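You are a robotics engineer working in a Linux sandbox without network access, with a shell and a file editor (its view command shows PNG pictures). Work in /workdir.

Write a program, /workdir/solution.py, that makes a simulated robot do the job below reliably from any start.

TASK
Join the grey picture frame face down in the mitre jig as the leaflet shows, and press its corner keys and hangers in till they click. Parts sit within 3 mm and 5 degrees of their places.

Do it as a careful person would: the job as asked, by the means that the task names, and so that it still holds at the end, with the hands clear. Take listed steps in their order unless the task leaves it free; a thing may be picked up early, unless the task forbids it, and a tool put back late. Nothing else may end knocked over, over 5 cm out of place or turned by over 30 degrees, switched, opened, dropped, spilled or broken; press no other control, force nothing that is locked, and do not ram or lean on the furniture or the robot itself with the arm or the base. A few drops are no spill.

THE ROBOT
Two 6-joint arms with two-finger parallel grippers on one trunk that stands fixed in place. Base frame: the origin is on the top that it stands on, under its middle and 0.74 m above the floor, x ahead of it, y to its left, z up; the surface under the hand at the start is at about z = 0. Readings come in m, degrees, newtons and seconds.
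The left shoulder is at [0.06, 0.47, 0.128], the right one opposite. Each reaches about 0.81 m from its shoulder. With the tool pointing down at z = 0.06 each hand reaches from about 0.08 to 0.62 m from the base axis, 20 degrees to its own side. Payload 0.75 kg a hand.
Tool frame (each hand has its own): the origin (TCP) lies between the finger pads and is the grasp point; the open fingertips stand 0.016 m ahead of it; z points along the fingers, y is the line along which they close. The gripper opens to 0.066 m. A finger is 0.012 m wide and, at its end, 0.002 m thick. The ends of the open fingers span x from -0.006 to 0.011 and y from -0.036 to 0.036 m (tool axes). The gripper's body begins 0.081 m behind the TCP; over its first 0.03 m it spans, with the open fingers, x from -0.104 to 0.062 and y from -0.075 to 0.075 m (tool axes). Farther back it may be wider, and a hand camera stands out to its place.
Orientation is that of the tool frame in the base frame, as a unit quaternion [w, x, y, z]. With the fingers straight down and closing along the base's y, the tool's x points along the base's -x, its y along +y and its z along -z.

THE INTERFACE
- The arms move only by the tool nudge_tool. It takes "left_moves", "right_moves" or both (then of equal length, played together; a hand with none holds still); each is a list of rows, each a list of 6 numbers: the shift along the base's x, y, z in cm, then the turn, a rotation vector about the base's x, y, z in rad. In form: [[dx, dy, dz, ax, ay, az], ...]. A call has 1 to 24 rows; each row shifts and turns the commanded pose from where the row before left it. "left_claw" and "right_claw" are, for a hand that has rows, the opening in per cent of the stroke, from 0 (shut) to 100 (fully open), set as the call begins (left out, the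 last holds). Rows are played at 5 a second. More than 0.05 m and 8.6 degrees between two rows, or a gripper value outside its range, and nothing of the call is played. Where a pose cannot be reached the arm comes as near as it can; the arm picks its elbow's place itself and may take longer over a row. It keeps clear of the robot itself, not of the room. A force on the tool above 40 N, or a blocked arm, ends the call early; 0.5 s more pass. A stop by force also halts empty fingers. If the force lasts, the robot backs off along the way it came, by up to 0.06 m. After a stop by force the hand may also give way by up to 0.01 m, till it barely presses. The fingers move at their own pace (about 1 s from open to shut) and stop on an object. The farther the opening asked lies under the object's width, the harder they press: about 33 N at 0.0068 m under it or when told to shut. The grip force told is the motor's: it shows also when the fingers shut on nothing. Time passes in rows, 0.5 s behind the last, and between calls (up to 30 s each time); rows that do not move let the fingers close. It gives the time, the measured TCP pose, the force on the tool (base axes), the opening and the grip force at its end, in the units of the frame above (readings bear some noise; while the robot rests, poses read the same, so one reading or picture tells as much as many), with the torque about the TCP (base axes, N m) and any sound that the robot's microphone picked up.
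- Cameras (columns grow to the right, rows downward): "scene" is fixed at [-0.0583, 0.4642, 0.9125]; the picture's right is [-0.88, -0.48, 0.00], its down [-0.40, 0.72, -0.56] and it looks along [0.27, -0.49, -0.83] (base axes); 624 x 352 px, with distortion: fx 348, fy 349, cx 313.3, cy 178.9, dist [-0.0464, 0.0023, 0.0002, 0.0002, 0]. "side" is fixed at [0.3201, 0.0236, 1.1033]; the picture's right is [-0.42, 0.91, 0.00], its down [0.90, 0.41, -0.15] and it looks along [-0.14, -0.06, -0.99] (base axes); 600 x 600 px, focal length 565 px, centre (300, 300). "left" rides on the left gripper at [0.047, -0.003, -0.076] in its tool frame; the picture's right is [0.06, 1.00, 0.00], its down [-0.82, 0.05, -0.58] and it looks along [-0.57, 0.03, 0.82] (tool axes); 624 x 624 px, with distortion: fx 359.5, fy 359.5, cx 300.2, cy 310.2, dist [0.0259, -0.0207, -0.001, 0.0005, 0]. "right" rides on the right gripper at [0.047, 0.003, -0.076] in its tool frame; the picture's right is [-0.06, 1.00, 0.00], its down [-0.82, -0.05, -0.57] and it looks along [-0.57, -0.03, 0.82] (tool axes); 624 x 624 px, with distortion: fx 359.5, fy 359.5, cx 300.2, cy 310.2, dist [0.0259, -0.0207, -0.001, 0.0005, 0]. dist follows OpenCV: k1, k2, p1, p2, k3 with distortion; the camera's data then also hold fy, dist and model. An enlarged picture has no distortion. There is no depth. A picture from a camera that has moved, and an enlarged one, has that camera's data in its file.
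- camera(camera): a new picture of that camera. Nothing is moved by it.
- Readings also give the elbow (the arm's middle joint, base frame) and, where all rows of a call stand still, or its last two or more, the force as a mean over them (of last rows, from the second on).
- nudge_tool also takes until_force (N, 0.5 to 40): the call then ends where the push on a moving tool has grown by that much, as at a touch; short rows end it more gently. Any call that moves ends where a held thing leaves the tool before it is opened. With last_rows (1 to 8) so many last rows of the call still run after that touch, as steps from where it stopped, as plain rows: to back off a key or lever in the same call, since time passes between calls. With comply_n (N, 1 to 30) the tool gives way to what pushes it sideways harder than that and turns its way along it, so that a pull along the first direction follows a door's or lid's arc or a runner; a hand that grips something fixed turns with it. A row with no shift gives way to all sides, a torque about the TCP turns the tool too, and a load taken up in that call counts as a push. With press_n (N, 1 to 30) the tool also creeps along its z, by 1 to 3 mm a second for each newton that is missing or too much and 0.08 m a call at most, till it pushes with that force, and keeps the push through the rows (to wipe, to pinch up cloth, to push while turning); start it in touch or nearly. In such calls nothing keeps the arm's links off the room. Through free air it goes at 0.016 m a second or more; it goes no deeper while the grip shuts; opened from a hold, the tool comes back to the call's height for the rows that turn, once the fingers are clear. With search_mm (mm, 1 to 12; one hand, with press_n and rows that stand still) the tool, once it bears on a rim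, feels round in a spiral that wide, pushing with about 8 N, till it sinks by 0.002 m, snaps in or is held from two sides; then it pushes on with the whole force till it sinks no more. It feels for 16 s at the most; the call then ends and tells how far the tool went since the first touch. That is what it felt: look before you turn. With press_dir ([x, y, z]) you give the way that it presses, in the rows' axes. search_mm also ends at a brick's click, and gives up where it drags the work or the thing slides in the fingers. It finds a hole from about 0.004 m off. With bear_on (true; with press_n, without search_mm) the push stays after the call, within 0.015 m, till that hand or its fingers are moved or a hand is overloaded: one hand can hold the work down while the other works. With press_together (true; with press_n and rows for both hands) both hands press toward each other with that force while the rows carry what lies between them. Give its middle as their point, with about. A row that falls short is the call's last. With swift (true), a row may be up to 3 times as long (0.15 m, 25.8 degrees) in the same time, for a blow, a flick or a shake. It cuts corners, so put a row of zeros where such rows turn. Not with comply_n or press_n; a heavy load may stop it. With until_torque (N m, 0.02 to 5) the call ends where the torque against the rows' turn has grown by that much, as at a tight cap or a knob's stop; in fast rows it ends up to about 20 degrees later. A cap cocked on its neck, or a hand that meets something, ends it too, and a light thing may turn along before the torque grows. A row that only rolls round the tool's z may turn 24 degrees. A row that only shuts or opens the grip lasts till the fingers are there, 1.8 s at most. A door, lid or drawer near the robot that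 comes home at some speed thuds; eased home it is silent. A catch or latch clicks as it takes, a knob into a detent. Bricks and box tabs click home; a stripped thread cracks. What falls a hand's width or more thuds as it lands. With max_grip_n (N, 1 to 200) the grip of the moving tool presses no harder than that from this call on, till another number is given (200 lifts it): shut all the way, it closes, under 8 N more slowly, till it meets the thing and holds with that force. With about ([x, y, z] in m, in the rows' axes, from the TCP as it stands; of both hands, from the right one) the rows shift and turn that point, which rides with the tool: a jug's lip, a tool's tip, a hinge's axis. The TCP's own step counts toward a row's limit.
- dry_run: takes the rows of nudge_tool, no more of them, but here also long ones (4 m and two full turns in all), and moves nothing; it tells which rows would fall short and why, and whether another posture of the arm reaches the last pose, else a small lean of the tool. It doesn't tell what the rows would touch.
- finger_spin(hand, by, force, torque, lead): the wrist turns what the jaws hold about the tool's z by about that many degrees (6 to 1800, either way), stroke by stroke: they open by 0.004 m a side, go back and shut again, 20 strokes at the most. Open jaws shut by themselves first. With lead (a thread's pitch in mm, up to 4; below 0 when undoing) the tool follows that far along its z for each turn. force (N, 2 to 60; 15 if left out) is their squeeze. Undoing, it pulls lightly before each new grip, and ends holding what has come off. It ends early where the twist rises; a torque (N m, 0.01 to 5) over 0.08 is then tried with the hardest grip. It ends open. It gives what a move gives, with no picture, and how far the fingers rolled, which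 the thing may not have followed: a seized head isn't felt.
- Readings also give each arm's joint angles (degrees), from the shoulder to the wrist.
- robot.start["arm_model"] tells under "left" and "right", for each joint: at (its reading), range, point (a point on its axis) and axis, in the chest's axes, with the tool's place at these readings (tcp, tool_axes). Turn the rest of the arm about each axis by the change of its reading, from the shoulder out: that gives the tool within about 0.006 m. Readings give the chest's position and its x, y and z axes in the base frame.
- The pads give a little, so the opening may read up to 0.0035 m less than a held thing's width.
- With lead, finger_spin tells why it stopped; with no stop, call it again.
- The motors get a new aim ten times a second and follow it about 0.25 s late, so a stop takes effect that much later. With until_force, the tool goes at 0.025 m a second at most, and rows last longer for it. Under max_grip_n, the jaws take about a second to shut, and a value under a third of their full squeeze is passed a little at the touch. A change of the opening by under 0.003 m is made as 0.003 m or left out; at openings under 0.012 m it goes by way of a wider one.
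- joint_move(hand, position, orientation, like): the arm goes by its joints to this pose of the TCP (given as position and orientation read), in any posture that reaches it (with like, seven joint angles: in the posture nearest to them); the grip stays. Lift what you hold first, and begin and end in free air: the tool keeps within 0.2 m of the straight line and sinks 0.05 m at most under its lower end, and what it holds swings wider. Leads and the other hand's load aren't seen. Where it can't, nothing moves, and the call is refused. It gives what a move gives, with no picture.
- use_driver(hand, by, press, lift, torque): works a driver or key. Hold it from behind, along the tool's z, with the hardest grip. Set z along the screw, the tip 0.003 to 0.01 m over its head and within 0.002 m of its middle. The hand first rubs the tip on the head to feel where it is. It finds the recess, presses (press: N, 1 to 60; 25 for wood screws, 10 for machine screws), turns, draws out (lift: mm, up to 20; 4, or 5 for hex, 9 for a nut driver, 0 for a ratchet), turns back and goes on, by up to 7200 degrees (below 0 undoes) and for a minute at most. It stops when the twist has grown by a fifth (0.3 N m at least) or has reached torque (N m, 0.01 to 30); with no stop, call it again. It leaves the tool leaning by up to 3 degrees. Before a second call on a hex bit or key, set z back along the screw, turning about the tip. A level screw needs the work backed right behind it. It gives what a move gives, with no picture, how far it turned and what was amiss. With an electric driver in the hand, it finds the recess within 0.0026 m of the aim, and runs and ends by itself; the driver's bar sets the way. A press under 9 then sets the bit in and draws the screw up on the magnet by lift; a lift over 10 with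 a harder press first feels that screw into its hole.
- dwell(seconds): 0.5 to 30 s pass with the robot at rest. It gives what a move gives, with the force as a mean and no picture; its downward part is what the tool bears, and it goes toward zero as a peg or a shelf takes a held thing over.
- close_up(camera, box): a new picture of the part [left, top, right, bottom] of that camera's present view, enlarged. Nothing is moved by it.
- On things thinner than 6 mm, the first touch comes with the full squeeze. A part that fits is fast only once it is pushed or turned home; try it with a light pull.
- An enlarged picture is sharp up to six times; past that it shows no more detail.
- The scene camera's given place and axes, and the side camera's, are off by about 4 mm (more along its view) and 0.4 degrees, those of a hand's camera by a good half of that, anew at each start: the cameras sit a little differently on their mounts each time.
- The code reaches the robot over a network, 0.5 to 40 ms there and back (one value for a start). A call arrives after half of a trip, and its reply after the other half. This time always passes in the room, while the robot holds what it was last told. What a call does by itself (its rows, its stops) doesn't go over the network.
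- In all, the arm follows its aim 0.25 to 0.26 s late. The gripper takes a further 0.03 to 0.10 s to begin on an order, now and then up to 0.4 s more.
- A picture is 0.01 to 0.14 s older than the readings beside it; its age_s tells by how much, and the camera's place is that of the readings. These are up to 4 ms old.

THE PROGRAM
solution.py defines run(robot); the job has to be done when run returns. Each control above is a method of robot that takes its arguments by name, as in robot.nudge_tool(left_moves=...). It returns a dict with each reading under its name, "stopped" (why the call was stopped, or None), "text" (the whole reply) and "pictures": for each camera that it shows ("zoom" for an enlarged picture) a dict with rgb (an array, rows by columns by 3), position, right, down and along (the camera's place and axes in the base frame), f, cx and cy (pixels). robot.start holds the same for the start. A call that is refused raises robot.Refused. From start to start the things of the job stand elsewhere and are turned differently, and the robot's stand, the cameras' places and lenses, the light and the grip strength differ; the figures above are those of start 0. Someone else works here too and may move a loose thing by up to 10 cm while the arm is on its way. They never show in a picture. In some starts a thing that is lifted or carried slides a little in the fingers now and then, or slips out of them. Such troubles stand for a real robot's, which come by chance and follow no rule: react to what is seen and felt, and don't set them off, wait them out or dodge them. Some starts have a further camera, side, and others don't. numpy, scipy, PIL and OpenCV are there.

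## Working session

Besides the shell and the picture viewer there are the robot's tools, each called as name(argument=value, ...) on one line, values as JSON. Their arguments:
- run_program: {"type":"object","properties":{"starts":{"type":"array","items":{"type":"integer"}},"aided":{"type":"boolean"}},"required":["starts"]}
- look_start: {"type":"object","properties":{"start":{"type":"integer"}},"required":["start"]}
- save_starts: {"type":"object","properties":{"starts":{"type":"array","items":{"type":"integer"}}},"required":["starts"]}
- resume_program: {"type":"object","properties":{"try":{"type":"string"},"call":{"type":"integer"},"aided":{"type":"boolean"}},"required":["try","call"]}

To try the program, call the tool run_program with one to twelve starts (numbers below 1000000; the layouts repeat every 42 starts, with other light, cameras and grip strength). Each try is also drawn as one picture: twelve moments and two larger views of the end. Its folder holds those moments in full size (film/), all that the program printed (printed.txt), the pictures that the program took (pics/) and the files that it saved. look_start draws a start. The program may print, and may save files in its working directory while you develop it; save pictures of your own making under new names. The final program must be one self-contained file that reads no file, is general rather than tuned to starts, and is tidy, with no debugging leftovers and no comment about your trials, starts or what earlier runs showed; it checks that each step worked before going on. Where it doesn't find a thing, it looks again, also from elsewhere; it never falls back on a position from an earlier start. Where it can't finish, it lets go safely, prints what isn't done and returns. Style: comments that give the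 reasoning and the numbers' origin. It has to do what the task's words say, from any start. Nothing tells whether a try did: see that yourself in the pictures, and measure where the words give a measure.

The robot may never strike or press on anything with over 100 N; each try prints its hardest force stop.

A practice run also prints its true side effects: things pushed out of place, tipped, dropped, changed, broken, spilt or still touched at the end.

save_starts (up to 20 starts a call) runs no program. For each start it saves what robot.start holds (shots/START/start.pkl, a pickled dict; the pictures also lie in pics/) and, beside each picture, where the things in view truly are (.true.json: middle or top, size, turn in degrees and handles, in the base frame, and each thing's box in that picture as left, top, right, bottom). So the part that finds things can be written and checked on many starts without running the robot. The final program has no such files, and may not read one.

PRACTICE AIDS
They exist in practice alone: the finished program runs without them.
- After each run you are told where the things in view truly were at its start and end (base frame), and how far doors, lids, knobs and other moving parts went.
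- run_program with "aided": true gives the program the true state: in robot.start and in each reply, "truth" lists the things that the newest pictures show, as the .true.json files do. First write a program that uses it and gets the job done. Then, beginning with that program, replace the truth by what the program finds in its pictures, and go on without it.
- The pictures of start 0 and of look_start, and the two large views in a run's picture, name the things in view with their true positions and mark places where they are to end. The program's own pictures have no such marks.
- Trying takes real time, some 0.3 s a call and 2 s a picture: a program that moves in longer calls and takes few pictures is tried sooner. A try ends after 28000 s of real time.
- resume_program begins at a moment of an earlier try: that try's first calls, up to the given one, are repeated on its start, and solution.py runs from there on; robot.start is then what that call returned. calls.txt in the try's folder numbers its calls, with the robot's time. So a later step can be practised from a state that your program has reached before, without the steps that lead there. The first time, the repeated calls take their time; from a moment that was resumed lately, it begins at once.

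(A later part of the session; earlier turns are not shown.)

```bash
cd /workdir; cat src/10_geometry.py src/20_shapes.py src/25_models.py src/47_relief.py src/55_search.py
```

```text
import itertools

import cv2
import numpy as np
from scipy.linalg import block_diag
from scipy.spatial import ConvexHull
from scipy.spatial.transform import Rotation

MM = 1e-3
DEG = np.pi / 180
X, Y, Z = np.eye(3)


class Trouble(Exception):
    """A step did not work; the job looks again and takes it up from what it finds."""


# ----------------------------------------------------------------------------- rigid motions
# A pose is a 4 x 4 matrix. A small change of it is (shift, rotation vector) in its own frame.

def norm(v):
    return np.linalg.norm(v, axis=-1)


def unit(v):
    return v / norm(v)[..., None]


def rot(vector):
    return cv2.Rodrigues(np.asarray(vector, float))[0]


def about(axis, angles):
    """Rotation matrices about one axis, for an array of angles."""
    K, angles = skew(axis), np.asarray(angles)[..., None, None]
    return np.eye(3) + np.sin(angles) * K + (1 - np.cos(angles)) * (K @ K)


def rotvec(matrix):
    return Rotation.from_matrix(matrix[:3, :3]).as_rotvec()


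def angle(matrix):
    return np.arccos(np.clip((np.trace(matrix[:3, :3]) - 1) / 2, -1, 1))


def pose(position=(0, 0, 0), rotation=np.eye(3)):
    T = np.zeros(np.broadcast_shapes(np.shape(position)[:-1], rotation.shape[:-2]) + (4, 4))
    T[..., :3, :3], T[..., :3, 3], T[..., 3, 3] = rotation, position, 1
    return T


def placed(x, y, z, yaw=0):
    """A level pose, from millimetres and degrees."""
    return pose(np.array([x, y, z]) * MM, about(Z, yaw * DEG))


def inv(T):
    return pose(-T[:3, :3].T @ T[:3, 3], T[:3, :3].T)


def apply(T, points):
    points = np.asarray(points)
    return points @ T[..., :3, :3].swapaxes(-1, -2) + (T[..., None, :3, 3] if T.ndim > 2 else T[:3, 3])


def shifted(T, shift):
    return pose(T[..., :3, 3] + shift, T[..., :3, :3])


def motion(change):
    return pose(change[:3], rot(change[3:]))


def difference(T, reference):
    """The change that takes reference to T."""
    D = inv(reference) @ T
    return np.r_[D[:3, 3], rotvec(D)]


def skew(v):
    return np.array([[0, -v[2], v[1]], [v[2], 0, -v[0]], [-v[1], v[0], 0]])


def adjoint(T):
    """Carries a small change from T's own frame to the frame that T is given in."""
    R = T[:3, :3]
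    return np.block([[R, skew(T[:3, 3]) @ R], [np.zeros((3, 3)), R]])


def spread(shift, turn, frame=np.eye(4)):
    """Covariance of a pose that is unsure by so many mm and degrees along and about frame's axes."""
    A = adjoint(frame) * np.r_[np.ones(3) * shift * MM, np.ones(3) * turn * DEG]
    return A @ A.T


# ----------------------------------------------------------------------------- shapes

class Shape:
    """A union of convex solids (in mm), with points strung along its edges to match to pictures.

    The bulk solids hide things and are in the way like the others, but their edges aren't used."""

    def __init__(self, solids, spacing, holes=(), bulk=()):
        self.solids = [np.asarray(s, float) * MM for s in (*solids, *bulk)]
        self.count, self.faces, rows = len(solids), [], []
        for index, corners in enumerate(self.solids):
            hull = ConvexHull(corners)
            self.faces.append(np.unique(hull.equations.round(7), axis=0))
            for i, j in ((i, j) for i, near in enumerate(hull.neighbors) for j in near if i < j):
                n1, n2 = hull.equations[[i, j], :3]
                if n1 @ n2 < 0.9999 and index < self.count:
                    a, b = corners[np.intersect1d(hull.simplices[i], hull.simplices[j])]
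                    count = max(1, round(norm(b - a) / (spacing * MM)))
                    rows += [[*(a + (b - a) * (k + 0.5) / count), *unit(b - a), *n1, *n2]
                             for k in range(count)]
        self.planes = np.vstack(self.faces)
        self.first = np.cumsum([0] + [len(f) for f in self.faces[:-1]])
        self.corners = np.vstack(self.solids)
        self.middle = (self.corners.min(0) + self.corners.max(0)) / 2
        self.radius = norm(self.corners - self.middle).max()
        self.holes = np.reshape([place for place, _ in holes], (-1, 3)) * MM
        rows = np.array(rows)
        rims = [[(x + radius * np.cos(a)) * MM, (y + radius * np.sin(a)) * MM, z * MM,
                 -np.sin(a), np.cos(a), 0, *Z, -np.cos(a), -np.sin(a), 0]
                for (x, y, z), radius in holes for a in np.arange(20) * np.pi / 10]
        rows = np.vstack([rows[self._real_edges(rows)], *rims])
        self.points, self.tangents, self.n1, self.n2 = np.split(rows, 4, axis=1)
        # The facets that stand for a round surface show only where they form the outline.
        self.smooth = (self.n1 * self.n2).sum(1) > np.cos(25 * DEG)
        self.rim = np.arange(len(rows)) >= len(rows) - len(rims)

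    def _real_edges(self, rows):
        """Drops edge points buried in another solid, and seams where two solids lie flush."""
        points, tangents, n1, n2 = np.split(rows, 4, axis=1)
        keep = self.distance(points) > -0.01 * MM
        for own, other in ((n1, n2), (n2, n1)):
            onward = np.cross(tangents, own)
            beyond = points + 0.3 * MM * onward * np.sign((onward * other).sum(1))[:, None]
            keep &= ~((self.distance(beyond - 0.01 * MM * own) < 0)
                      & (self.distance(beyond + 0.01 * MM * own) > 0))
        once = np.unique(points.round(5), axis=0, return_index=True)[1]
        return keep & np.isin(np.arange(len(rows)), once)

    def distance(self, points):
        """Signed distance from the surface; beside an edge it errs on the near side."""
        heights = points @ self.planes[:, :3].T + self.planes[:, 3]
        return np.maximum.reduceat(heights, self.first, axis=-1).min(-1)

    def edges(self, eye, outline=False):
        """The edge points that show to the eye (or only the outline and the holes), and their way outward."""
        sight = unit(eye - self.points)
        f1, f2 = (sight * self.n1).sum(1), (sight * self.n2).sum(1)
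        plain = (np.maximum(f1, f2) > 0.02) & ((f1 * f2 < 0) | ~(self.smooth | outline))
        index = np.flatnonzero(np.where(self.rim, f1 > 0.1, plain))
        index = index[~self.hides(eye, self.points[index])]
        across = unit(np.cross(self.tangents[index], sight[index]))
        across *= np.where((across * (self.n1 * ~self.rim[:, None] + self.n2)[index]).sum(1) < 0, -1, 1)[:, None]
        if outline:
            beside = self.points[index] + 0.4 * MM * across
            free = self.rim[index] | ~self.hides(eye, eye + 2 * (beside - eye), bulk=False)
            index, across = index[free], across[free]
        return index, across

    def hides(self, eye, points, bulk=True):
        """Which points have the shape between themselves and the eye."""
        sight = points - eye
        hidden = norm(np.cross(unit(sight), self.middle - eye)) < self.radius + 2 * MM
        if hidden.any():
            height = self.planes[:, :3] @ eye + self.planes[:, 3] + 0.05 * MM
            slope = sight[hidden] @ self.planes[:, :3].T + 1e-12
            crossing = -height / slope
            enter = np.maximum.reduceat(np.where(slope < 0, crossing, 0), self.first, axis=1)
            leave = np.minimum.reduceat(np.where(slope > 0, crossing, 1), self.first, axis=1)
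            met = np.maximum(enter, 0) < np.minimum(leave, 1)
            hidden[hidden] = met[:, :None if bulk else self.count].any(1)
        return hidden


def box(x, y, z):
    return list(itertools.product(x, y, z))


def prism(outline, z):
    return [(x, y, h) for x, y in outline for h in z]


def turned(x, y, profile):
    """A round solid about a vertical line; profile lists (radius, z)."""
    return [(x + r * np.cos(a), y + r * np.sin(a), z)
            for r, z in profile for a in np.arange(16) * np.pi / 8]


def rounded(width, depth, r):
    """The outline of a rectangle from the origin, with round corners."""
    centres = (width - r, depth - r), (r, depth - r), (r, r), (width - r, r)
    return [(x + r * np.cos(a), y + r * np.sin(a))
            for k, (x, y) in enumerate(centres) for a in (k + np.arange(5) / 4) * np.pi / 2]


# ----------------------------------------------------------------------------- the things
# All sizes are in mm, measured by fitting these shapes to enlarged pictures of the things.

SIGNS = list(itertools.product((1, -1), (1, -1)))


def moulding(length, drilled):
    """x runs along it, y towards the rebate, and z = 0 is its back, where the holes are."""
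    def mitred(y0, y1):
        return [(s * (length / 2 - 14 - y), y) for s in (1, -1) for y in (y0, y1)]
    holes = [((s * (length / 2 - 36), -3, 0), 3.75) for s in (1, -1)]
    holes += [((s * 16, -3, 0), 2.7) for s in (1, -1) if drilled]
    return Shape([prism(mitred(-14, 8), (-20, 0)), prism(mitred(8, 14), (-20, -8))], 2.5, holes)


def stop(x, y, top):
    """One of the jig's orange stops; its chamfer leads a moulding in from 2.5 mm off."""
    (x0, x1), (y0, y1) = sorted(x), sorted(y)
    return box(x, y, (14, top - 4)) + box((x0 + 2.5, x1 - 2.5), (y0 + 2.5, y1 - 2.5), (top,))


JIG = Shape([s for a, b in SIGNS for s in (stop((a * 90.4, a * 102.4), (b * 70.4, b * 132.4), 27),
                                           stop((a * 40.4, a * 90.4), (b * 120.4, b * 132.4), 27),
                                           stop((a * 39.4, a * 61.4), (b * 69.4, b * 91.4), 24))],
            3, bulk=[box((-115, 115), (-145, 145), (0, 14))])

# The leaflet's steps 2 to 5: name, shape, and place in the jig, with the long edge outward.
MOULDINGS = [("drilled long moulding", moulding(240, True), placed(76, 0, 34, 90)),
             ("plain long moulding", moulding(240, False), placed(-76, 0, 34, -90)),
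             ("drilled short moulding", moulding(180, True), placed(0, 106, 34, 180)),
             ("plain short moulding", moulding(180, False), placed(0, -106, 34, 0))]

# A key's origin is its outer corner, a hanger's its middle; z = 0 rests on the frame's back.
# The key's edges are bevelled, so its outline is that of a body 0.45 mm thinner each way.
KEY_PINS, HANGER_PINS = np.array([(32, 7, 0), (7, 32, 0)]), np.array([(16, 0, 0), (-16, 0, 0)])
KEY = Shape([prism(rounded(39, 14, 3.75), (0.45, 8.55)), prism(rounded(14, 39, 3.75), (0.45, 8.55)),
             *(turned(x, y, [(3.45, 0.45), (3.45, -6.2), (2.5, -8.7)]) for x, y, _ in KEY_PINS)], 1.3)
HANGER = Shape([box((-21, 21), (-4.8, 4.8), (6.25, 8.3)),
                *(box((s * 21, s * 11.2), (-4.8, 4.8), (0, 6.25)) for s in (1, -1)),
                *(turned(x, y, [(2.4, 0), (2.4, -6.1), (1.3, -8.6)]) for x, y, _ in HANGER_PINS)], 1.2)

MOULDING_BOARD = Shape([box((-135, 135), (-125, 125), (0, 6))], 4)
KEY_BLOCKS, HANGER_BLOCKS = list(itertools.product((8, -72), (57.5, -38))), [(80.5, 55), (80.5, -40)]
FITTINGS_BOARD = Shape(
    [box((-115, 115), (-100, 100), (0, 6)),
     *(box((x - 24, x + 24), (y - 24, y + 24), (6, 17)) for x, y in KEY_BLOCKS),
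     *(box((x - 7, x + 7), (y - 24, y + 24), (6, 17)) for x, y in HANGER_BLOCKS)], 3,
    [*(((x + s, y + s, 17), 4.2) for x, y in KEY_BLOCKS for s in (12.5, -12.5)),
     *(((x, y + s, 17), 3.2) for x, y in HANGER_BLOCKS for s in (16, -16))])

# The leaflet's origin is the middle of its foot; it leans back by 30 degrees.
LEAFLET = Shape([[(x + back, y, z) for x, z in ((0, 1), (152, 265)) for back in (0, 2) for y in (-210, 210)]], 6)

# The robot's own standing parts, in the base frame: the camera pole's foot and the arms' bases.
STANDS = Shape([turned(0, 0, [(55, 0), (55, 45), (35, 130)]),
                *(turned(60, y, profile) for y in (470, -470)
                  for profile in ([(110, 0), (110, 15)], [(65, 0), (65, 190)]))], 20)

# The hand's frame has the tool's axes, and its origin midway between the two fingertips.
TIP = placed(3, 0, 16)
STROKE = 66 * MM
# The cameras' given places in the tool's frame.
MOUNTS = {"left": pose(np.array([47, -2.8, -76]) * MM, rot(np.array([-28.08, -26.44, 83.63]) * DEG)),
          "right": pose(np.array([47, 2.8, -76]) * MM, rot(np.array([-26.88, -28.54, 90.22]) * DEG))}


def finger(side):
    """A wedge, 10 mm wide at its tip; side is the sign of its y."""
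    def section(back):
        return box((-5 - 0.357 * back, 5 + 0.196 * back),
                   (side * 0.098 * back, side * (1.66 + 0.448 * back)), (-back,))
    across = side * 6, side * 33
    return section(0) + section(66), box((-25, 20), across, (-54,)) + box((-28, 30), across, (-66, -84))


def fingers(opening):
    return [np.add(solid, (0, side * opening / MM / 2, 0)) for side in (1, -1) for solid in finger(side)]


# The rest of the hand: the fingers' rail, the camera, the housing opposite it, and the wrist.
HAND_BODY = [box((-30, 28), (-75, 75), (-97, -118)), box((35, 59), (-14, 14), (-84, -110)),
             box((-107, -30), (-24, 24), (-108, -150)), box((-38, 32), (-35, 35), (-118, -240))]


# ----------------------------------------------------------------------------- what is in the way

class Relief:
    """The height of what stands on the table, on a 2 mm grid."""

    CELL, CORNER, SIZE = 2 * MM, np.array([-0.2, -0.85]), (500, 850)

    def __init__(self, things):
        self.heights = {0: np.zeros(self.SIZE, np.float32)}
        for shape, T in things:
            for corners, faces in zip(shape.solids, shape.faces):
                corners, normals = apply(T, corners), faces[:, :3] @ T[:3, :3].T
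                covered = np.zeros(self.SIZE, np.uint8)
                cv2.fillConvexPoly(covered, cv2.convexHull(self.cells(corners)[:, ::-1].copy()), 1)
                i, j = np.nonzero(covered)
                flat, up = np.c_[i, j] * self.CELL + self.CORNER, normals[:, 2] > 0.05
                top = (normals[up] @ T[:3, 3] - faces[up, 3] - flat @ normals[up, :2].T) / normals[up, 2]
                top = np.clip(top.min(1), corners[:, 2].min(), corners[:, 2].max())
                self.heights[0][i, j] = np.maximum(self.heights[0][i, j], top)

    def cells(self, points):
        cells = ((points[..., :2] - self.CORNER) / self.CELL).round().astype(np.int32)
        return np.clip(cells, 0, np.int32(self.SIZE) - 1)

    def under(self, points, margin=0):
        """The greatest height within margin (mm) of each point."""
        if margin not in self.heights:
            disc = cv2.getStructuringElement(cv2.MORPH_ELLIPSE, (margin + 1, margin + 1))
            self.heights[margin] = cv2.dilate(self.heights[0], disc)
        cells = self.cells(points)
        return self.heights[margin][cells[..., 0], cells[..., 1]]

    def clearance(self, poses, points, margin):
        """How high the lowest of the points stays above the relief, at each pose."""
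        points = apply(poses, points)
        return (points[..., 2] - self.under(points, margin)).min(-1)


WEDGE, BODY = Shape(finger(1)[:1], 3), Shape(HAND_BODY, 22)


def hand_points(opening):
    """Points on the hand's edges: those on the fingers' wedges, closest near the tips, and the rest."""
    near = WEDGE.points[:, 2] > -14 * MM
    tips, rest = (np.vstack(points) + Y * opening / 2 for points in (
        (WEDGE.corners, WEDGE.points[near], WEDGE.points[~near][::3]), (np.multiply(finger(1)[1], MM),)))
    return np.vstack([tips, tips * [1, -1, 1]]), np.vstack([rest, rest * [1, -1, 1], BODY.corners, BODY.points])


# ----------------------------------------------------------------------------- finding a shape in a picture

GRID = np.stack(np.meshgrid(np.arange(0.02, 0.66, 2 * MM), np.arange(-0.62, 0.62, 2 * MM), [0.0],
                            indexing="ij"), -1)[:, :, 0]


def top_view(view, image, height):
    """The image as it lies on a level plane, on a 2 mm grid over the table; zero where it is unseen."""
    return sample(image, view.project(apply(inv(view.pose), GRID + Z * height)))


def table_tones(views):
    """The table top's tones: it has the commonest hue among the brighter pixels around the work."""
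    near = (abs(GRID[..., 0] - 0.265) < 0.165) & (abs(GRID[..., 1]) < 0.5)
    tones = np.vstack([top_view(view, view.tones, 0)[near & (top_view(view, view.valid, 0) > 0)] for view in views])
    tones = tones[tones[:, 0] > np.median(tones[:, 0]) - 0.2]
    counts, red, yellow = np.histogram2d(tones[:, 1], tones[:, 2], 120, [(-0.6, 0.6), (-0.4, 0.8)])
    i, j = np.unravel_index(cv2.GaussianBlur(counts, (0, 0), 2).argmax(), counts.shape)
    return np.median(tones[norm(tones[:, 1:] - (red[i], yellow[j]) - 0.005) < 0.04], axis=0)


def stencil(shape, T):
    """The footprint of shape at T, about the origin, as +1, with a 6 mm rim of -1/2 around it."""
    half = int(norm(apply(T, shape.corners)[:, :2]).max() / (2 * MM)) + 4
    image = np.zeros((2 * half + 1,) * 2, np.float32)
    for corners in shape.solids[:shape.count]:
        cells = (apply(T, corners)[:, 1::-1] / (2 * MM) + half) * 8
        cv2.fillConvexPoly(image, cv2.convexHull(cells.round().astype(np.int32)), 1, shift=3)
    return 1.5 * image - 0.5 * cv2.dilate(image, np.ones((7, 7)))


def guesses(view, colour, height, rests, free):
    """Places where the free pixels of a colour match a footprint, as (shape, pose), the best first.

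    rests lists the shapes and their attitudes. Scores count the area that is explained, so a
    long shape beats a short one that would fit inside it."""
    signed = top_view(view, (2 * view.mask(colour) - 1) * free, height)
    least = 0.2 * (stencil(*rests[-1]) > 0).sum()
    cells = np.argwhere(cv2.medianBlur(signed, 3) > 0)
    if len(cells) < least:
        return []
    rim = int(rests[0][0].radius / (2 * MM))
    window = tuple(map(slice, np.maximum(cells.min(0) - rim, 0), cells.max(0) + rim))
    signed, places, found = signed[window], GRID[window], []
    for shape, T in rests:
        score = cv2.filter2D(signed, -1, stencil(shape, T), borderType=cv2.BORDER_CONSTANT)
        peaks = (score == cv2.dilate(score, np.ones((15, 15)))) & (score > least)
        found += [(s, shape, shifted(T, place)) for s, place in zip(score[peaks], places[peaks])]
    return [(shape, T) for _, shape, T in sorted(found, key=lambda guess: -guess[0])]


def outline_match(view, shape, T, colour, covers=()):
    """How well the colour ends at the outline of shape (from -1 to 1), and the share of it in sight."""
    index, pixels, normals = visible_edges(view, shape, T, covers, outline=True)
    outer = ~shape.rim[index]
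    if outer.sum() < 8:
        return 0.0, 0.0
    inside, outside = (sample(view.mask(colour), (pixels + step * normals)[outer, None]) for step in (-2.5, 3))
    return (inside - outside).mean(), len(index) / len(shape.edges(inv(T)[:3, 3], outline=True)[0])


def identify(view, shape, T):
    """Which moulding of that length lies at T, by its holes; None if they aren't all plain to see."""
    drilled, plain = (m for _, m, _ in MOULDINGS if m.radius == shape.radius)
    pixels = view.project(apply(T, drilled.holes[:, None] + np.outer([0, -8, 8], X * MM)))
    bright = sample(view.tones, pixels)[..., 0]
    dark = bright[:, 1:].min(1) - bright[:, 0] > 0.3
    if view.shows(pixels.reshape(-1, 2)).all() and dark[:2].all() and dark[2] == dark[3]:
        return drilled if dark[2] else plain
    return None
```

```bash
cd /workdir; cat src/40_chain.py src/45_calibration.py dev/head.py dev/e_job.py build.py dev/off.py; ls dev; ls runs | tail -20
```

```text
# ----------------------------------------------------------------------------- an arm's geometry

class Chain:
    """Waist, shoulder, elbow and a three-axis wrist, sized from the robot's own description.

    The left arm is the right one's mirror image; here the angles of both count the same way."""

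    def __init__(self, start, side):
        model = start["arm_model"][side]
        _, shoulder, _, elbow, _, wrist, _ = np.array(model["point"])
        self.shoulder = shoulder + start["chest position"]
        self.upper, self.fore = norm(elbow - shoulder), norm(wrist - elbow)
        self.hand = norm(model["tcp"] - wrist)
        # The upper arm is cranked: at a reading of zero it leans forward by this much.
        outward = np.cross(model["axis"][1], Z) @ (elbow - shoulder)
        self.crank = np.arctan2(outward, (elbow - shoulder)[2]) - model["at"][1] * DEG
        self.limits = np.delete(model["range"], 2, axis=0) * DEG

    def links(self, q):
        """The tool's pose at joint angles q (one set or many), the elbow's place and the wrist's."""
        waist = about(Z, q[..., 0])
        elbow = self.shoulder + (waist @ about(Y, q[..., 1] + self.crank))[..., 2] * self.upper
        forearm = waist @ about(Y, q[..., 1] + q[..., 2])
        wrist = elbow + forearm[..., 2] * self.fore
        R = forearm @ about(Z, q[..., 3]) @ about(Y, q[..., 4]) @ about(Z, q[..., 5])
        return pose(wrist + R[..., 2] * self.hand, R), elbow, wrist

    def forward(self, q):
        return self.links(q)[0]

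    def joints(self, T):
        """The elbow-up angles for a tool pose (or many); the arm is all but straight if it's too far."""
        x, y, z = np.moveaxis(T[..., :3, 3] - T[..., :3, 2] * self.hand - self.shoulder, -1, 0)
        bend = np.arccos(np.clip((x * x + y * y + z * z - self.upper ** 2 - self.fore ** 2)
                                 / (2 * self.upper * self.fore), -1, 0.997))
        lean = np.arctan2(np.hypot(x, y), z) - np.arctan2(self.fore * np.sin(bend),
                                                          self.upper + self.fore * np.cos(bend))
        waist = np.arctan2(y, x)
        W = (about(Z, waist) @ about(Y, lean + bend)).swapaxes(-1, -2) @ T[..., :3, :3]
        return np.stack([waist, lean - self.crank, bend + self.crank, np.arctan2(W[..., 1, 2], W[..., 0, 2]),
                         np.arccos(np.clip(W[..., 2, 2], -1, 1)), np.arctan2(W[..., 2, 1], -W[..., 2, 0])], -1)

    def leverage(self, q):
        """How far (m) the arm's weight hangs out from the shoulder, the elbow and two wrist axes."""
        T, elbow, wrist = self.links(q)
        outward = about(Z, q[..., 0])[..., 0]
        forearm = about(Z, q[..., 0]) @ about(Y, q[..., 1] + q[..., 2])
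        pitch_axis = (forearm @ about(Z, q[..., 3]))[..., 1]
        hang = 0.09 * T[..., :3, 2]
        turning = np.cross(hang, -Z)
        return np.stack([((wrist + hang / 2 - self.shoulder) * outward).sum(-1),
                         ((wrist + hang / 2 - elbow) * outward).sum(-1),
                         (turning * forearm[..., 2]).sum(-1), (turning * pitch_axis).sum(-1)], -1)

    def strain(self, q):
        """A cost for postures near a limit or a straight wrist, infinite at them, and for a stretched arm,
        whose elbow turns small errors of the aim into large ones of height."""
        room = np.minimum(np.minimum(q - self.limits[:, 0], self.limits[:, 1] - q).min(-1), q[..., 4] - 12 * DEG)
        bend = q[..., 2] - self.crank
        cost = (10 * DEG / np.maximum(room, DEG)) ** 2 + (28 * DEG / np.maximum(bend, DEG)) ** 4
        return np.where((room > 6 * DEG) & (bend > 14 * DEG), cost, np.inf)


# ----------------------------------------------------------------------------- where the cameras truly are

class Calibration:
    """A Kalman filter over each arm's errors and the place (x, y, yaw) of each landmark.

    An arm's errors are an offset of each joint, a sag under its own weight, the camera's seat on
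    its mount, and a small wander for all else, which is forgotten as the hand moves on."""

    WANDER = np.r_[[0.5 * MM] * 3, [0.12 * DEG] * 3]
    DOUBT = np.r_[[3 * DEG] * 5, 5 * DEG, [3 * DEG] * 4, [2.5 * MM] * 3, [0.4 * DEG] * 3, WANDER]
    LANDMARK_DOUBT = [30 * MM, 30 * MM, 8 * DEG]

    def __init__(self, chains):
        size = len(self.DOUBT)
        self.chains = chains
        self.slots = {side: slice(k * size, (k + 1) * size) for k, side in enumerate(chains)}
        self.state, self.doubt = np.zeros(size * len(chains)), np.tile(self.DOUBT, len(chains))
        self.seen_from = {}
        self.forget()

    def forget(self):
        """Keeps the estimates as a first guess, so that the same pictures can be gone through again."""
        self.cov = np.diag(self.doubt ** 2)

    def add(self, name, T):
        self.slots[name] = slice(len(self.state), len(self.state) + 3)
        self.state = np.r_[self.state, T[:2, 3], np.arctan2(T[1, 0], T[0, 0])]
        self.doubt = np.r_[self.doubt, self.LANDMARK_DOUBT]
        self.cov = block_diag(self.cov, np.diag(np.square(self.LANDMARK_DOUBT)))

    def landmark(self, name, state=None):
        x, y, yaw = (self.state if state is None else state)[self.slots[name]]
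        return pose((x, y, 0), about(Z, yaw))

    def _errors(self, side, q, state):
        """What has to be added to the joint readings q, and the camera's pose in the tool's frame."""
        own = state[self.slots[side]]
        sag = own[6:10] * self.chains[side].leverage(q + own[:6])
        return own[:6] + sag @ np.eye(6)[1:5], MOUNTS[side] @ motion(own[10:16] + own[16:])

    def camera(self, side, q, state=None):
        offsets, mount = self._errors(side, q, self.state if state is None else state)
        return self.chains[side].forward(q + offsets) @ mount

    def joints(self, side, camera):
        """The readings at which the camera has this pose (or many)."""
        q = true = self.chains[side].joints(camera @ inv(self._errors(side, np.zeros(6), self.state)[1]))
        for _ in range(2):
            q = true - self._errors(side, q, self.state)[0]
        return q

    def move(self, side, q):
        """Lets the wander fade: to a third over 0.1 m, with a radian counting as 0.2 m."""
        T = self.chains[side].forward(q)
        way = difference(T, self.seen_from.get(side, T))
        kept = np.exp(-(norm(way[:3]) + 0.2 * norm(way[3:])) / 0.1)
        wander = np.arange(self.slots[side].stop - 6, self.slots[side].stop)
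        self.state[wander] *= kept
        self.cov[wander] *= kept
        self.cov[:, wander] *= kept
        self.cov[wander, wander] += (1 - kept ** 2) * self.WANDER ** 2
        self.seen_from[side] = T

    def expect(self, side, q, name):
        """A landmark's pose in the camera's frame, its covariance, and its gain on the state."""
        def seen(state):
            return inv(self.camera(side, q, state)) @ self.landmark(name, state)
        T, H = seen(self.state), np.zeros((6, len(self.state)))
        for k in np.r_[self.slots[side], self.slots[name]]:
            H[:, k] = difference(seen(self.state + 1e-5 * (np.arange(len(self.state)) == k)), T) / 1e-5
        cov = H @ self.cov @ H.T + spread(0.3, 0.1)
        return T, cov, np.linalg.solve(cov, H @ self.cov).T

    def correct(self, expected, fit):
        T, cov, gain = expected
        self.state = self.state + gain @ difference(fit.T, T)
        self.cov = self.cov - gain @ (cov - fit.cov) @ gain.T
        self.cov = (self.cov + self.cov.T) / 2
import pickle as _pickle, time as _time, os as _os, traceback as _tb
REC=None
def say(*a):
    with open('say.txt','a') as f: print(*a,file=f)
def hear(r):
    k=[x for x in r if 'sound' in x or 'hear' in x or 'microphone' in x]
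    if k or r['stopped']: say('      #%d'%REC.n,{x:r[x] for x in k},r['stopped'])
def stage(job):
    say('== stage #%d t=%.0f wall %.0f'%(REC.n,REC.last['time_s'],_time.time()-REC.t0),[s.name for s in job.unfinished()[0]])
def debug(bench,view):
    im=np.clip(view.rgb[:,:,::-1]*1.25,0,255).astype('u1'); arm=view.arm; back=inv(view.pose); sc=1.5
    im=cv2.resize(im,None,fx=sc,fy=sc,interpolation=cv2.INTER_CUBIC)
    for t in bench.landmarks+bench.parts+[arm.load]*bool(arm.load):
        T=arm.tips@t.T if t is arm.load else back@t.T
        idx,px,n=visible_edges(view,t.shape,T,bench.covers(view,t))
        col=(0,255,0) if t is arm.load else (255,255,0) if t in bench.landmarks else (255,0,255) if getattr(t,'view',None) is view else (0,0,255)
        for u in (px+0.5)*sc-0.5: cv2.circle(im,(int(round(u[0]*16)),int(round(u[1]*16))),9,col,-1,cv2.LINE_AA,4)
    n=getattr(view,'n',REC.n); cv2.putText(im,'%d %s'%(n,arm.side),(4,20),0,0.7,(0,255,255),1)
    _os.makedirs('v',exist_ok=True); k=len(_os.listdir('v')); cv2.imwrite('v/%04d_%03d.jpg'%(n,k),im,[cv2.IMWRITE_JPEG_QUALITY,88])
    say('    picture #%d'%n,arm.side,'tips',arm.hand()[:3,3]/MM)
    tr=REC.truth
    if tr and bench.jig and view.q is arm.q:
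        jig=[t for t in REC.first if t['name']=='mitre jig']
        off=np.r_[bench.jig.T[:2,3]-jig[0]['centre'][:2],0] if jig else np.zeros(3)
        for t in bench.parts+[arm.load]*bool(arm.load):
            T=arm.hand()@t.T if t is arm.load else t.T; m=apply(T,t.shape.middle)-off
            if t is not arm.load and (t.view is not view or norm(m-arm.hand()[:3,3])>.07): continue
            c=[u for u in tr if u['name'].endswith(t.kind.name)]
            if c:
                u=min(c,key=lambda u:norm(m-u['centre'])); yaw=(np.degrees(np.arctan2(T[1,0],T[0,0]))-u['yaw']+90)%180-90
                say('      truth','LOAD' if t is arm.load else '',u['name'],np.array(u['centre'])/MM,u['yaw'],u['tilt'],'err',(m-u['centre'])/MM,'dyaw %.1f tilt %.1f'%(yaw,np.degrees(np.arccos(np.clip(T[2,2],-1,1)))))
_SH=[m[1] for m in MOULDINGS]+[KEY,HANGER,JIG,MOULDING_BOARD,FITTINGS_BOARD]
def snapshot(b,arm):
    if REC is None: return
    th=lambda t: t and dict(shape=[s is t.shape for s in _SH].index(True),T=t.T,cov=t.cov,anchor=t.anchor,vpose=t.view.pose if t.view else None)
    c=b.calibration
    with open('snap.pkl','ab') as out: _pickle.dump(dict(n=REC.n+1,side=arm.side,q=arm.q,opening=arm.opening,tips=arm.tips,table=arm.table,load=th(arm.load),parts=[th(t) for t in b.parts],
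      landmarks=[th(t) for t in b.landmarks],state=c.state,cov=c.cov,doubt=c.doubt,seen=c.seen_from,leaf=[T for _,T in b.fixed[1:]]),out)
class Recorder:
    def __init__(s,robot):
        global REC
        REC=s; s.r=robot; s.start=robot.start; s.Refused=robot.Refused; s.f=open('log.pkl','wb'); s.n=0; s.w('start',{},robot.start); s.last=robot.start; s.first=s.truth=robot.start.get('truth'); s.t0=_time.time()
    def w(s,name,kw,r):
        d=dict(r); d['pictures']={c:dict(p,rgb=cv2.imencode('.png',p['rgb'],[cv2.IMWRITE_PNG_COMPRESSION,1])[1]) for c,p in (r.get('pictures') or {}).items()}
        _pickle.dump((name,kw,d),s.f); s.f.flush()
    def __getattr__(s,name):
        def call(**kw):
            r=getattr(s.r,name)(**kw); s.n+=1; s.w(name,kw,r)
            if 'time_s' in r: s.last=r
            if r.get('truth'): s.truth=r['truth']
            return r
        return call
np.set_printoptions(precision=1,suppress=True,linewidth=190,floatmode='fixed')
def run(robot):
    try: Job(Recorder(robot)).work()
    except Exception: say(_tb.format_exc()); print(_tb.format_exc()[-600:])
import sys,glob,re
src=''.join(open(f).read() for f in sorted(glob.glob('/workdir/src/*.py')))
if len(sys.argv)>1:
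    src+='\n\n'+open('/workdir/dev/head.py').read()+open('/workdir/dev/'+sys.argv[1]+'.py').read()
else:
    src=''.join(l for l in src.splitlines(True) if not l.rstrip().endswith('#DBG'))
compile(src,'solution.py','exec'); open('/workdir/solution.py','w').write(src); print(len(src.splitlines()),'lines')
"""Offline bench: restore the state before a look and run the present code on the logged picture."""
import glob,pickle,cv2,numpy as np,types,os
src=''.join(open(f).read() for f in sorted(glob.glob('/workdir/src/*.py')))
LOG=[]
def say(*a): LOG.append(' '.join(map(str,a)))
hear=stage=debug=snapshot=lambda *a:None
exec(compile(src,'src','exec'),globals())
np.set_printoptions(precision=1,suppress=True,linewidth=190,floatmode='fixed')
SH=[m[1] for m in MOULDINGS]+[KEY,HANGER,JIG,MOULDING_BOARD,FITTINGS_BOARD]; KD=[LENGTHS]*4+[KEYS,HANGERS,JIGS,BOARDS,BOARDS]
def pk(f):
    out=[]
    with open(f,'rb') as h:
        while True:
            try: out.append(pickle.load(h))
            except (EOFError,pickle.UnpicklingError): return out
class Run:
    def __init__(s,name):
        s.name=name; d='/workdir/runs/'+name; s.L=pk(d+'/log.pkl'); s.snaps={x['n']:x for x in pk(d+'/snap.pkl')}; s.start=s.L[0][2]
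    def picture(s,n):
        p=dict(next(iter(s.L[n][2]['pictures'].values()))); p['rgb']=cv2.imdecode(p['rgb'],1); return p
    def truth(s,n):
        while not s.L[n][2].get('truth'): n-=1
        return s.L[n][2]['truth']
    def restore(s,n):
        x=s.snaps[n]; b=Bench(s); b.picture=lambda arm:s.picture(n)
        def th(d):
            t=Thing(KD[d['shape']],SH[d['shape']],d['T'],d['cov']); t.anchor=d['anchor']; t.view=d['vpose'] is not None and types.SimpleNamespace(pose=d['vpose']); return t
        b.landmarks=[th(d) for d in x['landmarks']]; b.parts=[th(d) for d in x['parts']]; c=b.calibration
        for t in b.landmarks: c.add(t,t.T)
        c.state,c.cov,c.doubt,c.seen_from=x['state'].copy(),x['cov'].copy(),x['doubt'],dict(x['seen']); b.fixed[1:]=[(LEAFLET,T) for T in x['leaf']]
        arm=next(a for a in b.arms if a.side==x['side']); arm.q,arm.opening,arm.tips,arm.table=x['q'],x['opening'],x['tips'],x['table']
        arm.load=x['load'] and th(x['load']); return b,arm
    def nearest(s,n,b,thing,T):
        """true thing nearest to pose T, and the error in the jig's frame (mm), yaw error, tilt and true tilt"""
        jig=[t for t in s.start['truth'] if t['name']=='mitre jig'][0]; J=placed(*(np.array(jig['centre'][:2])*1000),0,jig['yaw']+90); T=J@inv(b.jig.T)@T
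        m=apply(T,thing.shape.middle); c=[u for u in s.truth(n) if u['name'].endswith(thing.kind.name)]
        if not c: return None
        u=min(c,key=lambda u:norm(m-u['centre']))
        return u,(m-u['centre'])/MM,(np.degrees(np.arctan2(T[1,0],T[0,0]))-u['yaw']+90)%180-90,np.degrees(np.arccos(np.clip(T[2,2],-1,1)))
def crop(view,shape,Ts,size=300,mask=None,gain=1.5,label=''):
    c=view.project(apply(Ts[0],shape.middle)); r=max(shape.radius*view.f/apply(Ts[0],shape.middle)[2]*1.25,30); k=size/2/r
    M=np.array([[k,0,size/2-k*c[0]],[0,k,size/2-k*c[1]]])
    im=np.clip(view.rgb[:,:,::-1]*gain,0,255).astype('u1') if mask is None else np.repeat((mask*200*np.maximum(view.valid,.4)).astype('u1')[...,None],3,2)
    im=cv2.warpAffine(im,M,(size,size),flags=cv2.INTER_CUBIC)
    for T,col in zip(Ts,[(0,255,0),(255,0,255),(255,255,0)]):
        for u in visible_edges(view,shape,T)[1]@M[:,:2].T+M[:,2]: cv2.circle(im,(int(round(u[0]*16)),int(round(u[1]*16))),10,col,-1,cv2.LINE_AA,4)
    cv2.putText(im,label,(2,14),0,0.45,(0,255,255),1); return im
from dbg import sheet
__pycache__
dbg.py
e_job.py
e_noise.py
e_noise2.py
e_noise3.py
e_noise4.py
e_settle.py
e_survey.py
head.py
hm.pkl
jigviews.pkl
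k.txt
kin.pkl
lib0.py
log.py
m.png
m2.png
m3.png
mont.py
off.py
plan.txt
plot.py
rect.py
replay.py
s.py
s1.png
s2.png
sheet.py
show.py
sol022.py
stat.pkl
t_aim.py
t_band.py
t_bias.py
t_cal.py
t_cal2.py
t_col.py
t_crop.py
t_disc.py
t_fin.py
t_fin2.py
t_fin3.py
t_fin4.py
t_fin5.py
t_fr.py
t_fr2.py
t_hm.py
t_id.py
t_id2.py
t_id3.py
t_id4.py
t_jig.py
t_jig2.py
t_k4.py
t_kf.py
t_kf2.py
t_kin.py
t_kin2.py
t_kin3.py
t_lead.py
t_lead2.py
t_lm.py
t_load.py
t_obs.py
t_parts.py
t_parts2.py
t_plan.py
t_settle.py
t_stat.py
t_track.py
tab.py
tune.py
v.py
x_search.py
014_start0
015_start0
015_start1
015_start2
016_start0
017_start0
017_start2
018_start0
019_start0
019_start2
020_start0
020_start1
021_start0
021_start1
022_start0
022_start1
022_start2
022_start3
023_start0
024_start0
```

```bash
cd /workdir; cat dev/x_search.py; cat runs/023_start0/printed.txt | cut -c1-600; echo; cat runs/024_start0/printed.txt | cut -c1-600; cat dev/s.py dev/v.py
```

```text
import numpy as np
SIDE='right'; OFF=(-0.15,0.2); NAME='bridge hanger'
def run(robot):
    def show(tag,r):
        p=np.array(r[SIDE+'_position']); t=[t for t in r.get('truth',[]) if t['name']==NAME]
        t=min(t,key=lambda t:np.linalg.norm(p-t['centre'])) if t else None
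        print(tag,r['time_s'],p*1000,r[SIDE+'_contact_force'],r.get('heard'),r['stopped'],t and (t['centre'],t['yaw'],t['tilt']))
    z=[0.]*6
    r=robot.nudge_tool(**{SIDE+'_moves':[[OFF[0]*1.6,OFF[1]*1.6,0,0,0,0],z,z]}); show('off',r)
    r=robot.nudge_tool(**{SIDE+'_moves':[z]*4},press_n=22,search_mm=4,press_dir=[0,0,-1]); show('search',r)
    print([l for l in r['text'].splitlines() if not l.startswith(('left','right','chest','time'))])
    r=robot.nudge_tool(**{SIDE+'_moves':[z,z]},**{SIDE+'_claw':40 if NAME=='corner key' else 80}); show('open',r)
    r=robot.nudge_tool(**{SIDE+'_moves':[[0,0,2,0,0,0],[0,0,2,0,0,0],z]}); show('up',r)
off 284.8 [ 352.5 -142.9   69.7] [-10.7, -9.9, -1.9] None None ([0.358, -0.125, 0.048], 88.0, 2)
search 294.0 [ 350.9 -144.1   55. ] [-3.1, -2.0, -0.4] snap stopped in row 4 (right hand): it sank and bears again, or is held from two sides; the commanded pose is now the measured one ([0.356, -0.126, 0.034], 89.0, 0)
['the right tool went since the first touch: [-0.0044, -0.0031, -0.0093]', 'heard: snap', 'stopped in row 4 (right hand): it sank and bears again, or is held from two sides; the commanded pose is now the measured one']
open 295.1 [ 350.7 -144.1   55.1] [-2.8, -3.0, -1.8] None None ([0.356, -0.126, 0.034], 89.0, 0)
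up 296.2 [ 349.3 -145.1   81.5] [-0.8, -0.8, -7.9] None None ([0.356, -0.126, 0.034], 89.0, 0)

off 767.4 [369.3 -49.1  55.6] [-4.0, -14.2, 1.2] None None ([0.373, -0.031, 0.045], 90.0, 1)
search 784.9 [368.8 -46.9  45.3] [-8.9, -22.0, 16.5] None None ([0.371, -0.029, 0.041], 85.0, 4)
['the right tool went since the first touch: [-0.0014, 0.0014, -0.0078]']
open 786.1 [368.8 -41.7  44.3] [-2.8, -8.8, 12.2] None None ([0.371, -0.03, 0.042], 85.0, 4)
up 787.3 [363.4 -47.6  50.2] [-0.4, -3.4, -7.7] None None ([0.37, -0.031, 0.039], 85.0, 13)
import sys,re
# compact view of say.txt: python s.py RUN [lo hi] [kinds]
d=sys.argv[1]; lo,hi=(int(sys.argv[2]),int(sys.argv[3])) if len(sys.argv)>3 else (0,10**6); more=sys.argv[4].split(',') if len(sys.argv)>4 else []
n=0; buf=[]; out=[]
def flush():
    global buf
    if buf: out.append('      settle x%d '%(len(buf)-1)+buf[0][buf[0].index('['):buf[0].index(']')+1]+' -> '+buf[-1][buf[-1].index('['):]); buf=[]
for l in open('/workdir/runs/%s/say.txt'%d):
    l=re.sub(r'(?<=\S) +',' ',l.rstrip()).replace('[ ','['); w=l.split()
    if not w: continue
    m=re.search(r'#(\d+)',l)
    if m: n=int(m.group(1))
    if not lo<=n<=hi: continue
    if w[0]=='settle' and 'settle' in more:
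        if w[1]=='0': flush()
        buf.append(l); continue
    if w[0] in('settle','landmark','track','found','picture','truth','load','fingers','leaflet','press') and l.startswith('    ') and w[0] not in more: continue
    flush(); out.append(l[:170])
flush(); print('\n'.join(out))
import sys,glob,cv2
from dbg import sheet
d='/workdir/runs/'+sys.argv[1]; F=sorted(glob.glob(d+'/v/*.jpg')); sel=[]
for a in sys.argv[2:]:
    if '-' in a: lo,hi=map(int,a.split('-')); sel+=[f for f in F if lo<=int(f[-12:-8])<=hi]
    else: sel+=[f for f in F if int(f[-12:-8])==int(a)]
ims=[cv2.imread(f) for f in sel][:12]; n=len(ims); cols=1 if n==1 else 2 if n in(2,4) else 3 if n<=6 else 4
s=min(1,1500/(cols*936)); sheet([cv2.resize(i,None,fx=s,fy=s,interpolation=cv2.INTER_AREA) for i in ims],cols)
```

```bash
cd /workdir; python dev/s.py 022_start0 215 275 landmark,track | cut -c1-170 | head -70
```

```text
  gripped 12.8
    landmark jig 0.69 129 [-0.3 -0.1 0.2 -0.0 -0.1 0.1]
    landmark board 0.00 0 [0.0 0.0 0.0 0.0 0.0 0.0]
    landmark board 0.65 219 [-0.5 0.3 -0.2 0.0 0.1 0.0]
    track hanger [328.8 -396.3 8.7] 0.77/0.89/0.59 [0.3 -0.1 -0.6 -0.0 -0.6 -0.1]
    track moulding A [365.2 -26.3 24.0] 0.38/0.30/0.26 [-2.3 -0.8 -1.6 -0.2 -0.3 0.4]
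    track moulding A [291.0 -133.6 24.0] 0.81/0.19/0.25 [-0.8 -0.8 -1.0 -0.4 -0.1 -0.1]
  to near left corner key [201.2 87.0 34.0] [0.0 0.0 -89.0] left 0.0 335
    landmark jig 0.61 124 [0.7 0.9 0.0 -0.0 -0.0 0.0]
    landmark board 0.89 39 [0.6 -0.3 -1.5 -0.3 -0.2 -0.1]
    landmark board 0.00 0 [0.0 0.0 0.0 0.0 0.0 0.0]
    track moulding A [213.1 -28.7 24.0] 0.92/0.74/0.29 [1.2 -0.2 -0.5 0.3 0.3 0.2]
    track moulding A [287.3 78.5 24.0] 0.84/0.12/0.34 [0.7 0.9 -0.4 0.3 0.1 0.3]
    landmark jig 0.59 98 [-0.1 0.9 0.3 -0.0 0.0 0.0]
    landmark board 0.86 53 [0.6 -1.1 -1.0 0.2 -0.1 -0.0]
    landmark board 0.00 0 [0.0 0.0 0.0 0.0 0.0 0.0]
    track moulding A [213.1 -28.7 24.0] 0.91/0.73/0.22 [1.4 -0.5 -0.2 0.4 0.1 0.1]
    landmark jig 0.61 102 [0.1 0.8 -0.0 0.0 0.0 -0.0]
    landmark board 0.86 56 [0.7 -0.4 -0.6 0.2 -0.2 -0.1]
    landmark board 0.00 0 [0.0 0.0 0.0 0.0 0.0 0.0]
    track moulding A [213.1 -28.7 24.0] 0.85/0.70/0.20 [2.7 1.0 0.2 -0.3 0.1 0.2]
  inserted [1.2 6.8 4.9]
    landmark jig 0.50 123 [-0.6 0.3 0.2 0.0 -0.0 0.1]
    landmark board 0.93 47 [-0.3 -0.6 -0.9 0.1 -0.1 0.1]
    landmark board 0.00 0 [0.0 0.0 0.0 0.0 0.0 0.0]
    track moulding A [213.0 -28.7 24.0] 0.73/0.78/0.20 [1.7 1.1 4.7 -1.6 1.2 0.2]
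    landmark jig 0.60 95 [0.4 0.7 0.1 0.1 -0.0 0.1]
    landmark board 0.94 51 [0.2 -0.6 -0.7 0.2 -0.1 0.0]
    landmark board 0.00 0 [0.0 0.0 0.0 0.0 0.0 0.0]
    track moulding A [213.0 -28.7 24.0] 0.71/0.68/0.20 [0.2 1.6 2.6 -2.5 0.9 0.4]
    landmark jig 0.60 96 [0.6 0.5 0.3 0.1 -0.1 0.2]
    landmark board 0.93 55 [0.7 -0.7 -0.8 0.2 -0.1 -0.1]
    landmark board 0.00 0 [0.0 0.0 0.0 0.0 0.0 0.0]
    track moulding A [213.0 -28.7 24.0] 0.55/0.70/0.26 [3.8 1.1 0.1 0.2 0.5 0.2]
  inserted [6.3 5.3 9.1]
    landmark jig 0.53 112 [-0.4 0.2 0.4 0.0 0.0 0.1]
    landmark board 0.87 55 [0.3 -0.6 -0.6 0.2 -0.0 -0.0]
    landmark board 0.00 0 [0.0 0.0 0.0 0.0 0.0 0.0]
    track moulding A [213.0 -28.7 24.0] 0.86/0.72/0.23 [0.6 -0.6 4.1 0.9 1.1 0.3]
    track moulding A [287.2 78.6 24.0] 0.87/0.00/0.19 [-0.1 1.6 0.4 0.1 -0.1 -0.0]
    landmark jig 0.59 92 [0.3 0.2 0.4 0.1 -0.1 0.1]
    landmark board 0.93 40 [0.8 -0.3 -1.0 -0.2 -0.1 -0.1]
    landmark board 0.00 0 [0.0 0.0 0.0 0.0 0.0 0.0]
    track moulding A [212.9 -28.7 24.0] 0.85/0.71/0.22 [0.6 -0.2 4.0 0.5 1.1 0.3]
    track moulding A [287.1 78.6 24.0] 0.90/0.00/0.21 [-0.3 1.7 0.2 -0.0 -0.0 0.0]
    landmark jig 0.64 94 [0.2 1.1 0.1 0.0 -0.0 0.1]
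    landmark board 0.90 49 [0.4 -0.6 -0.8 0.2 -0.1 -0.0]
    landmark board 0.00 0 [0.0 0.0 0.0 0.0 0.0 0.0]
    track moulding A [212.9 -28.6 24.0] 0.63/0.72/0.21 [-0.6 0.9 -0.0 0.4 0.5 0.0]
  inserted [3.1 3.2 1.6]
    landmark jig 0.58 114 [-0.4 0.8 0.2 0.0 0.0 -0.0]
    landmark board 0.93 44 [0.0 -0.3 -0.4 0.1 -0.1 0.0]
    landmark board 0.00 0 [0.0 0.0 0.0 0.0 0.0 0.0]
    track moulding A [212.9 -28.7 24.0] 0.56/0.66/0.25 [2.5 0.9 2.5 0.7 0.9 0.3]
    track moulding A [287.1 78.6 24.0] 0.68/0.00/0.23 [-1.6 -1.3 0.1 0.3 0.1 -0.0]
TROUBLE the near left corner key does not find its holes
== stage #270 t=356 wall 437 ['far right corner key', 'far left corner key', 'near left corner key']
  to rest [150.8 -150.5 8.7] [0.0 0.0 180.0] left 4.3 351
    landmark jig 0.63 168 [-0.0 -1.7 -0.2 -0.1 -0.1 -0.1]
    landmark board 0.00 0 [0.0 0.0 0.0 0.0 0.0 0.0]
    landmark board 0.00 0 [0.0 0.0 0.0 0.0 0.0 0.0]
    track corner key [456.9 -227.3 2.4] 0.32/0.25/0.25 [-0.3 0.3 1.2 0.8 0.4 -0.6]
    track hanger [111.9 -231.6 -0.1] 0.74/0.87/0.79 [-8.2 2.5 2.3 1.3 -0.1 0.5]
    track moulding A [290.8 -133.4 24.0] 0.80/0.53/0.48 [-1.0 -0.2 -0.6 0.0 -1.1 0.4]
    track corner key A [224.2 -124.1 35.9] 0.75/0.73/0.31 [0.7 -2.3 3.4 2.4 9.0 3.4]
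    landmark jig 0.63 225 [-1.5 -0.5 -0.7 -0.3 -0.4 -0.1]
    landmark board 0.00 0 [0.0 0.0 0.0 0.0 0.0 0.0]
    landmark board 0.76 129 [1.3 0.1 0.1 -0.2 -0.1 0.0]
    track hanger [112.5 -223.1 2.2] 0.79/0.86/0.60 [-0.5 1.3 0.5 -1.2 -1.3 -0.1]
    track moulding A [364.7 -26.3 24.0] 0.71/0.79/0.07 [1.8 -0.1 0.7 0.5 0.3 -0.0]
```

```bash
cd /workdir/dev; ls ../runs/022_start0/v | sed -n 60,100p | tr '\n' ' '; python v.py 022_start0 228-240; python s.py 022_start0 225 245 picture,truth | cut -c1-150
```

```text
0208_059.jpg 0212_060.jpg 0214_061.jpg 0216_062.jpg 0222_063.jpg 0225_064.jpg 0228_065.jpg 0232_066.jpg 0234_067.jpg 0243_068.jpg 0254_069.jpg 0256_070.jpg 0258_071.jpg 0267_072.jpg 0269_073.jpg 0273_074.jpg 0280_075.jpg 0283_076.jpg 0285_077.jpg 0287_078.jpg 0290_079.jpg 0296_080.jpg 0298_081.jpg 0305_082.jpg 0308_083.jpg 0310_084.jpg 0316_085.jpg 0319_086.jpg 0322_087.jpg 0332_088.jpg 0336_089.jpg 0338_090.jpg 0347_091.jpg 0351_092.jpg 0354_093.jpg 0359_094.jpg 0362_095.jpg 0364_096.jpg 0366_097.jpg 0370_098.jpg 0372_099.jpg     picture #225 right tips [207.5 59.5 62.3]
      truth LOAD corner key [222.0 69.0 59.0] -90.0 2 err [-1.3 -3.7 0.7] dyaw 1.1 tilt 0.5
    picture #228 right tips [208.1 57.7 47.0]
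      truth LOAD corner key [223.0 67.0 44.0] -90.0 2 err [-1.6 -4.0 0.7] dyaw 0.7 tilt 0.5
    picture #232 right tips [208.9 58.6 42.3]
      truth LOAD corner key [224.0 68.0 39.0] -90.0 1 err [-1.4 -5.1 2.0] dyaw 0.1 tilt 2.0
  inserted [1.2 6.8 4.9]
    picture #234 right tips [209.0 57.6 50.0]
      truth LOAD corner key [224.0 66.0 47.0] -91.0 1 err [-1.4 -3.5 1.1] dyaw 1.3 tilt 1.5
    picture #243 right tips [209.3 59.6 47.0]
      truth LOAD corner key [224.0 68.0 44.0] -90.0 0 err [-1.1 -3.0 0.3] dyaw 0.4 tilt 1.0
```

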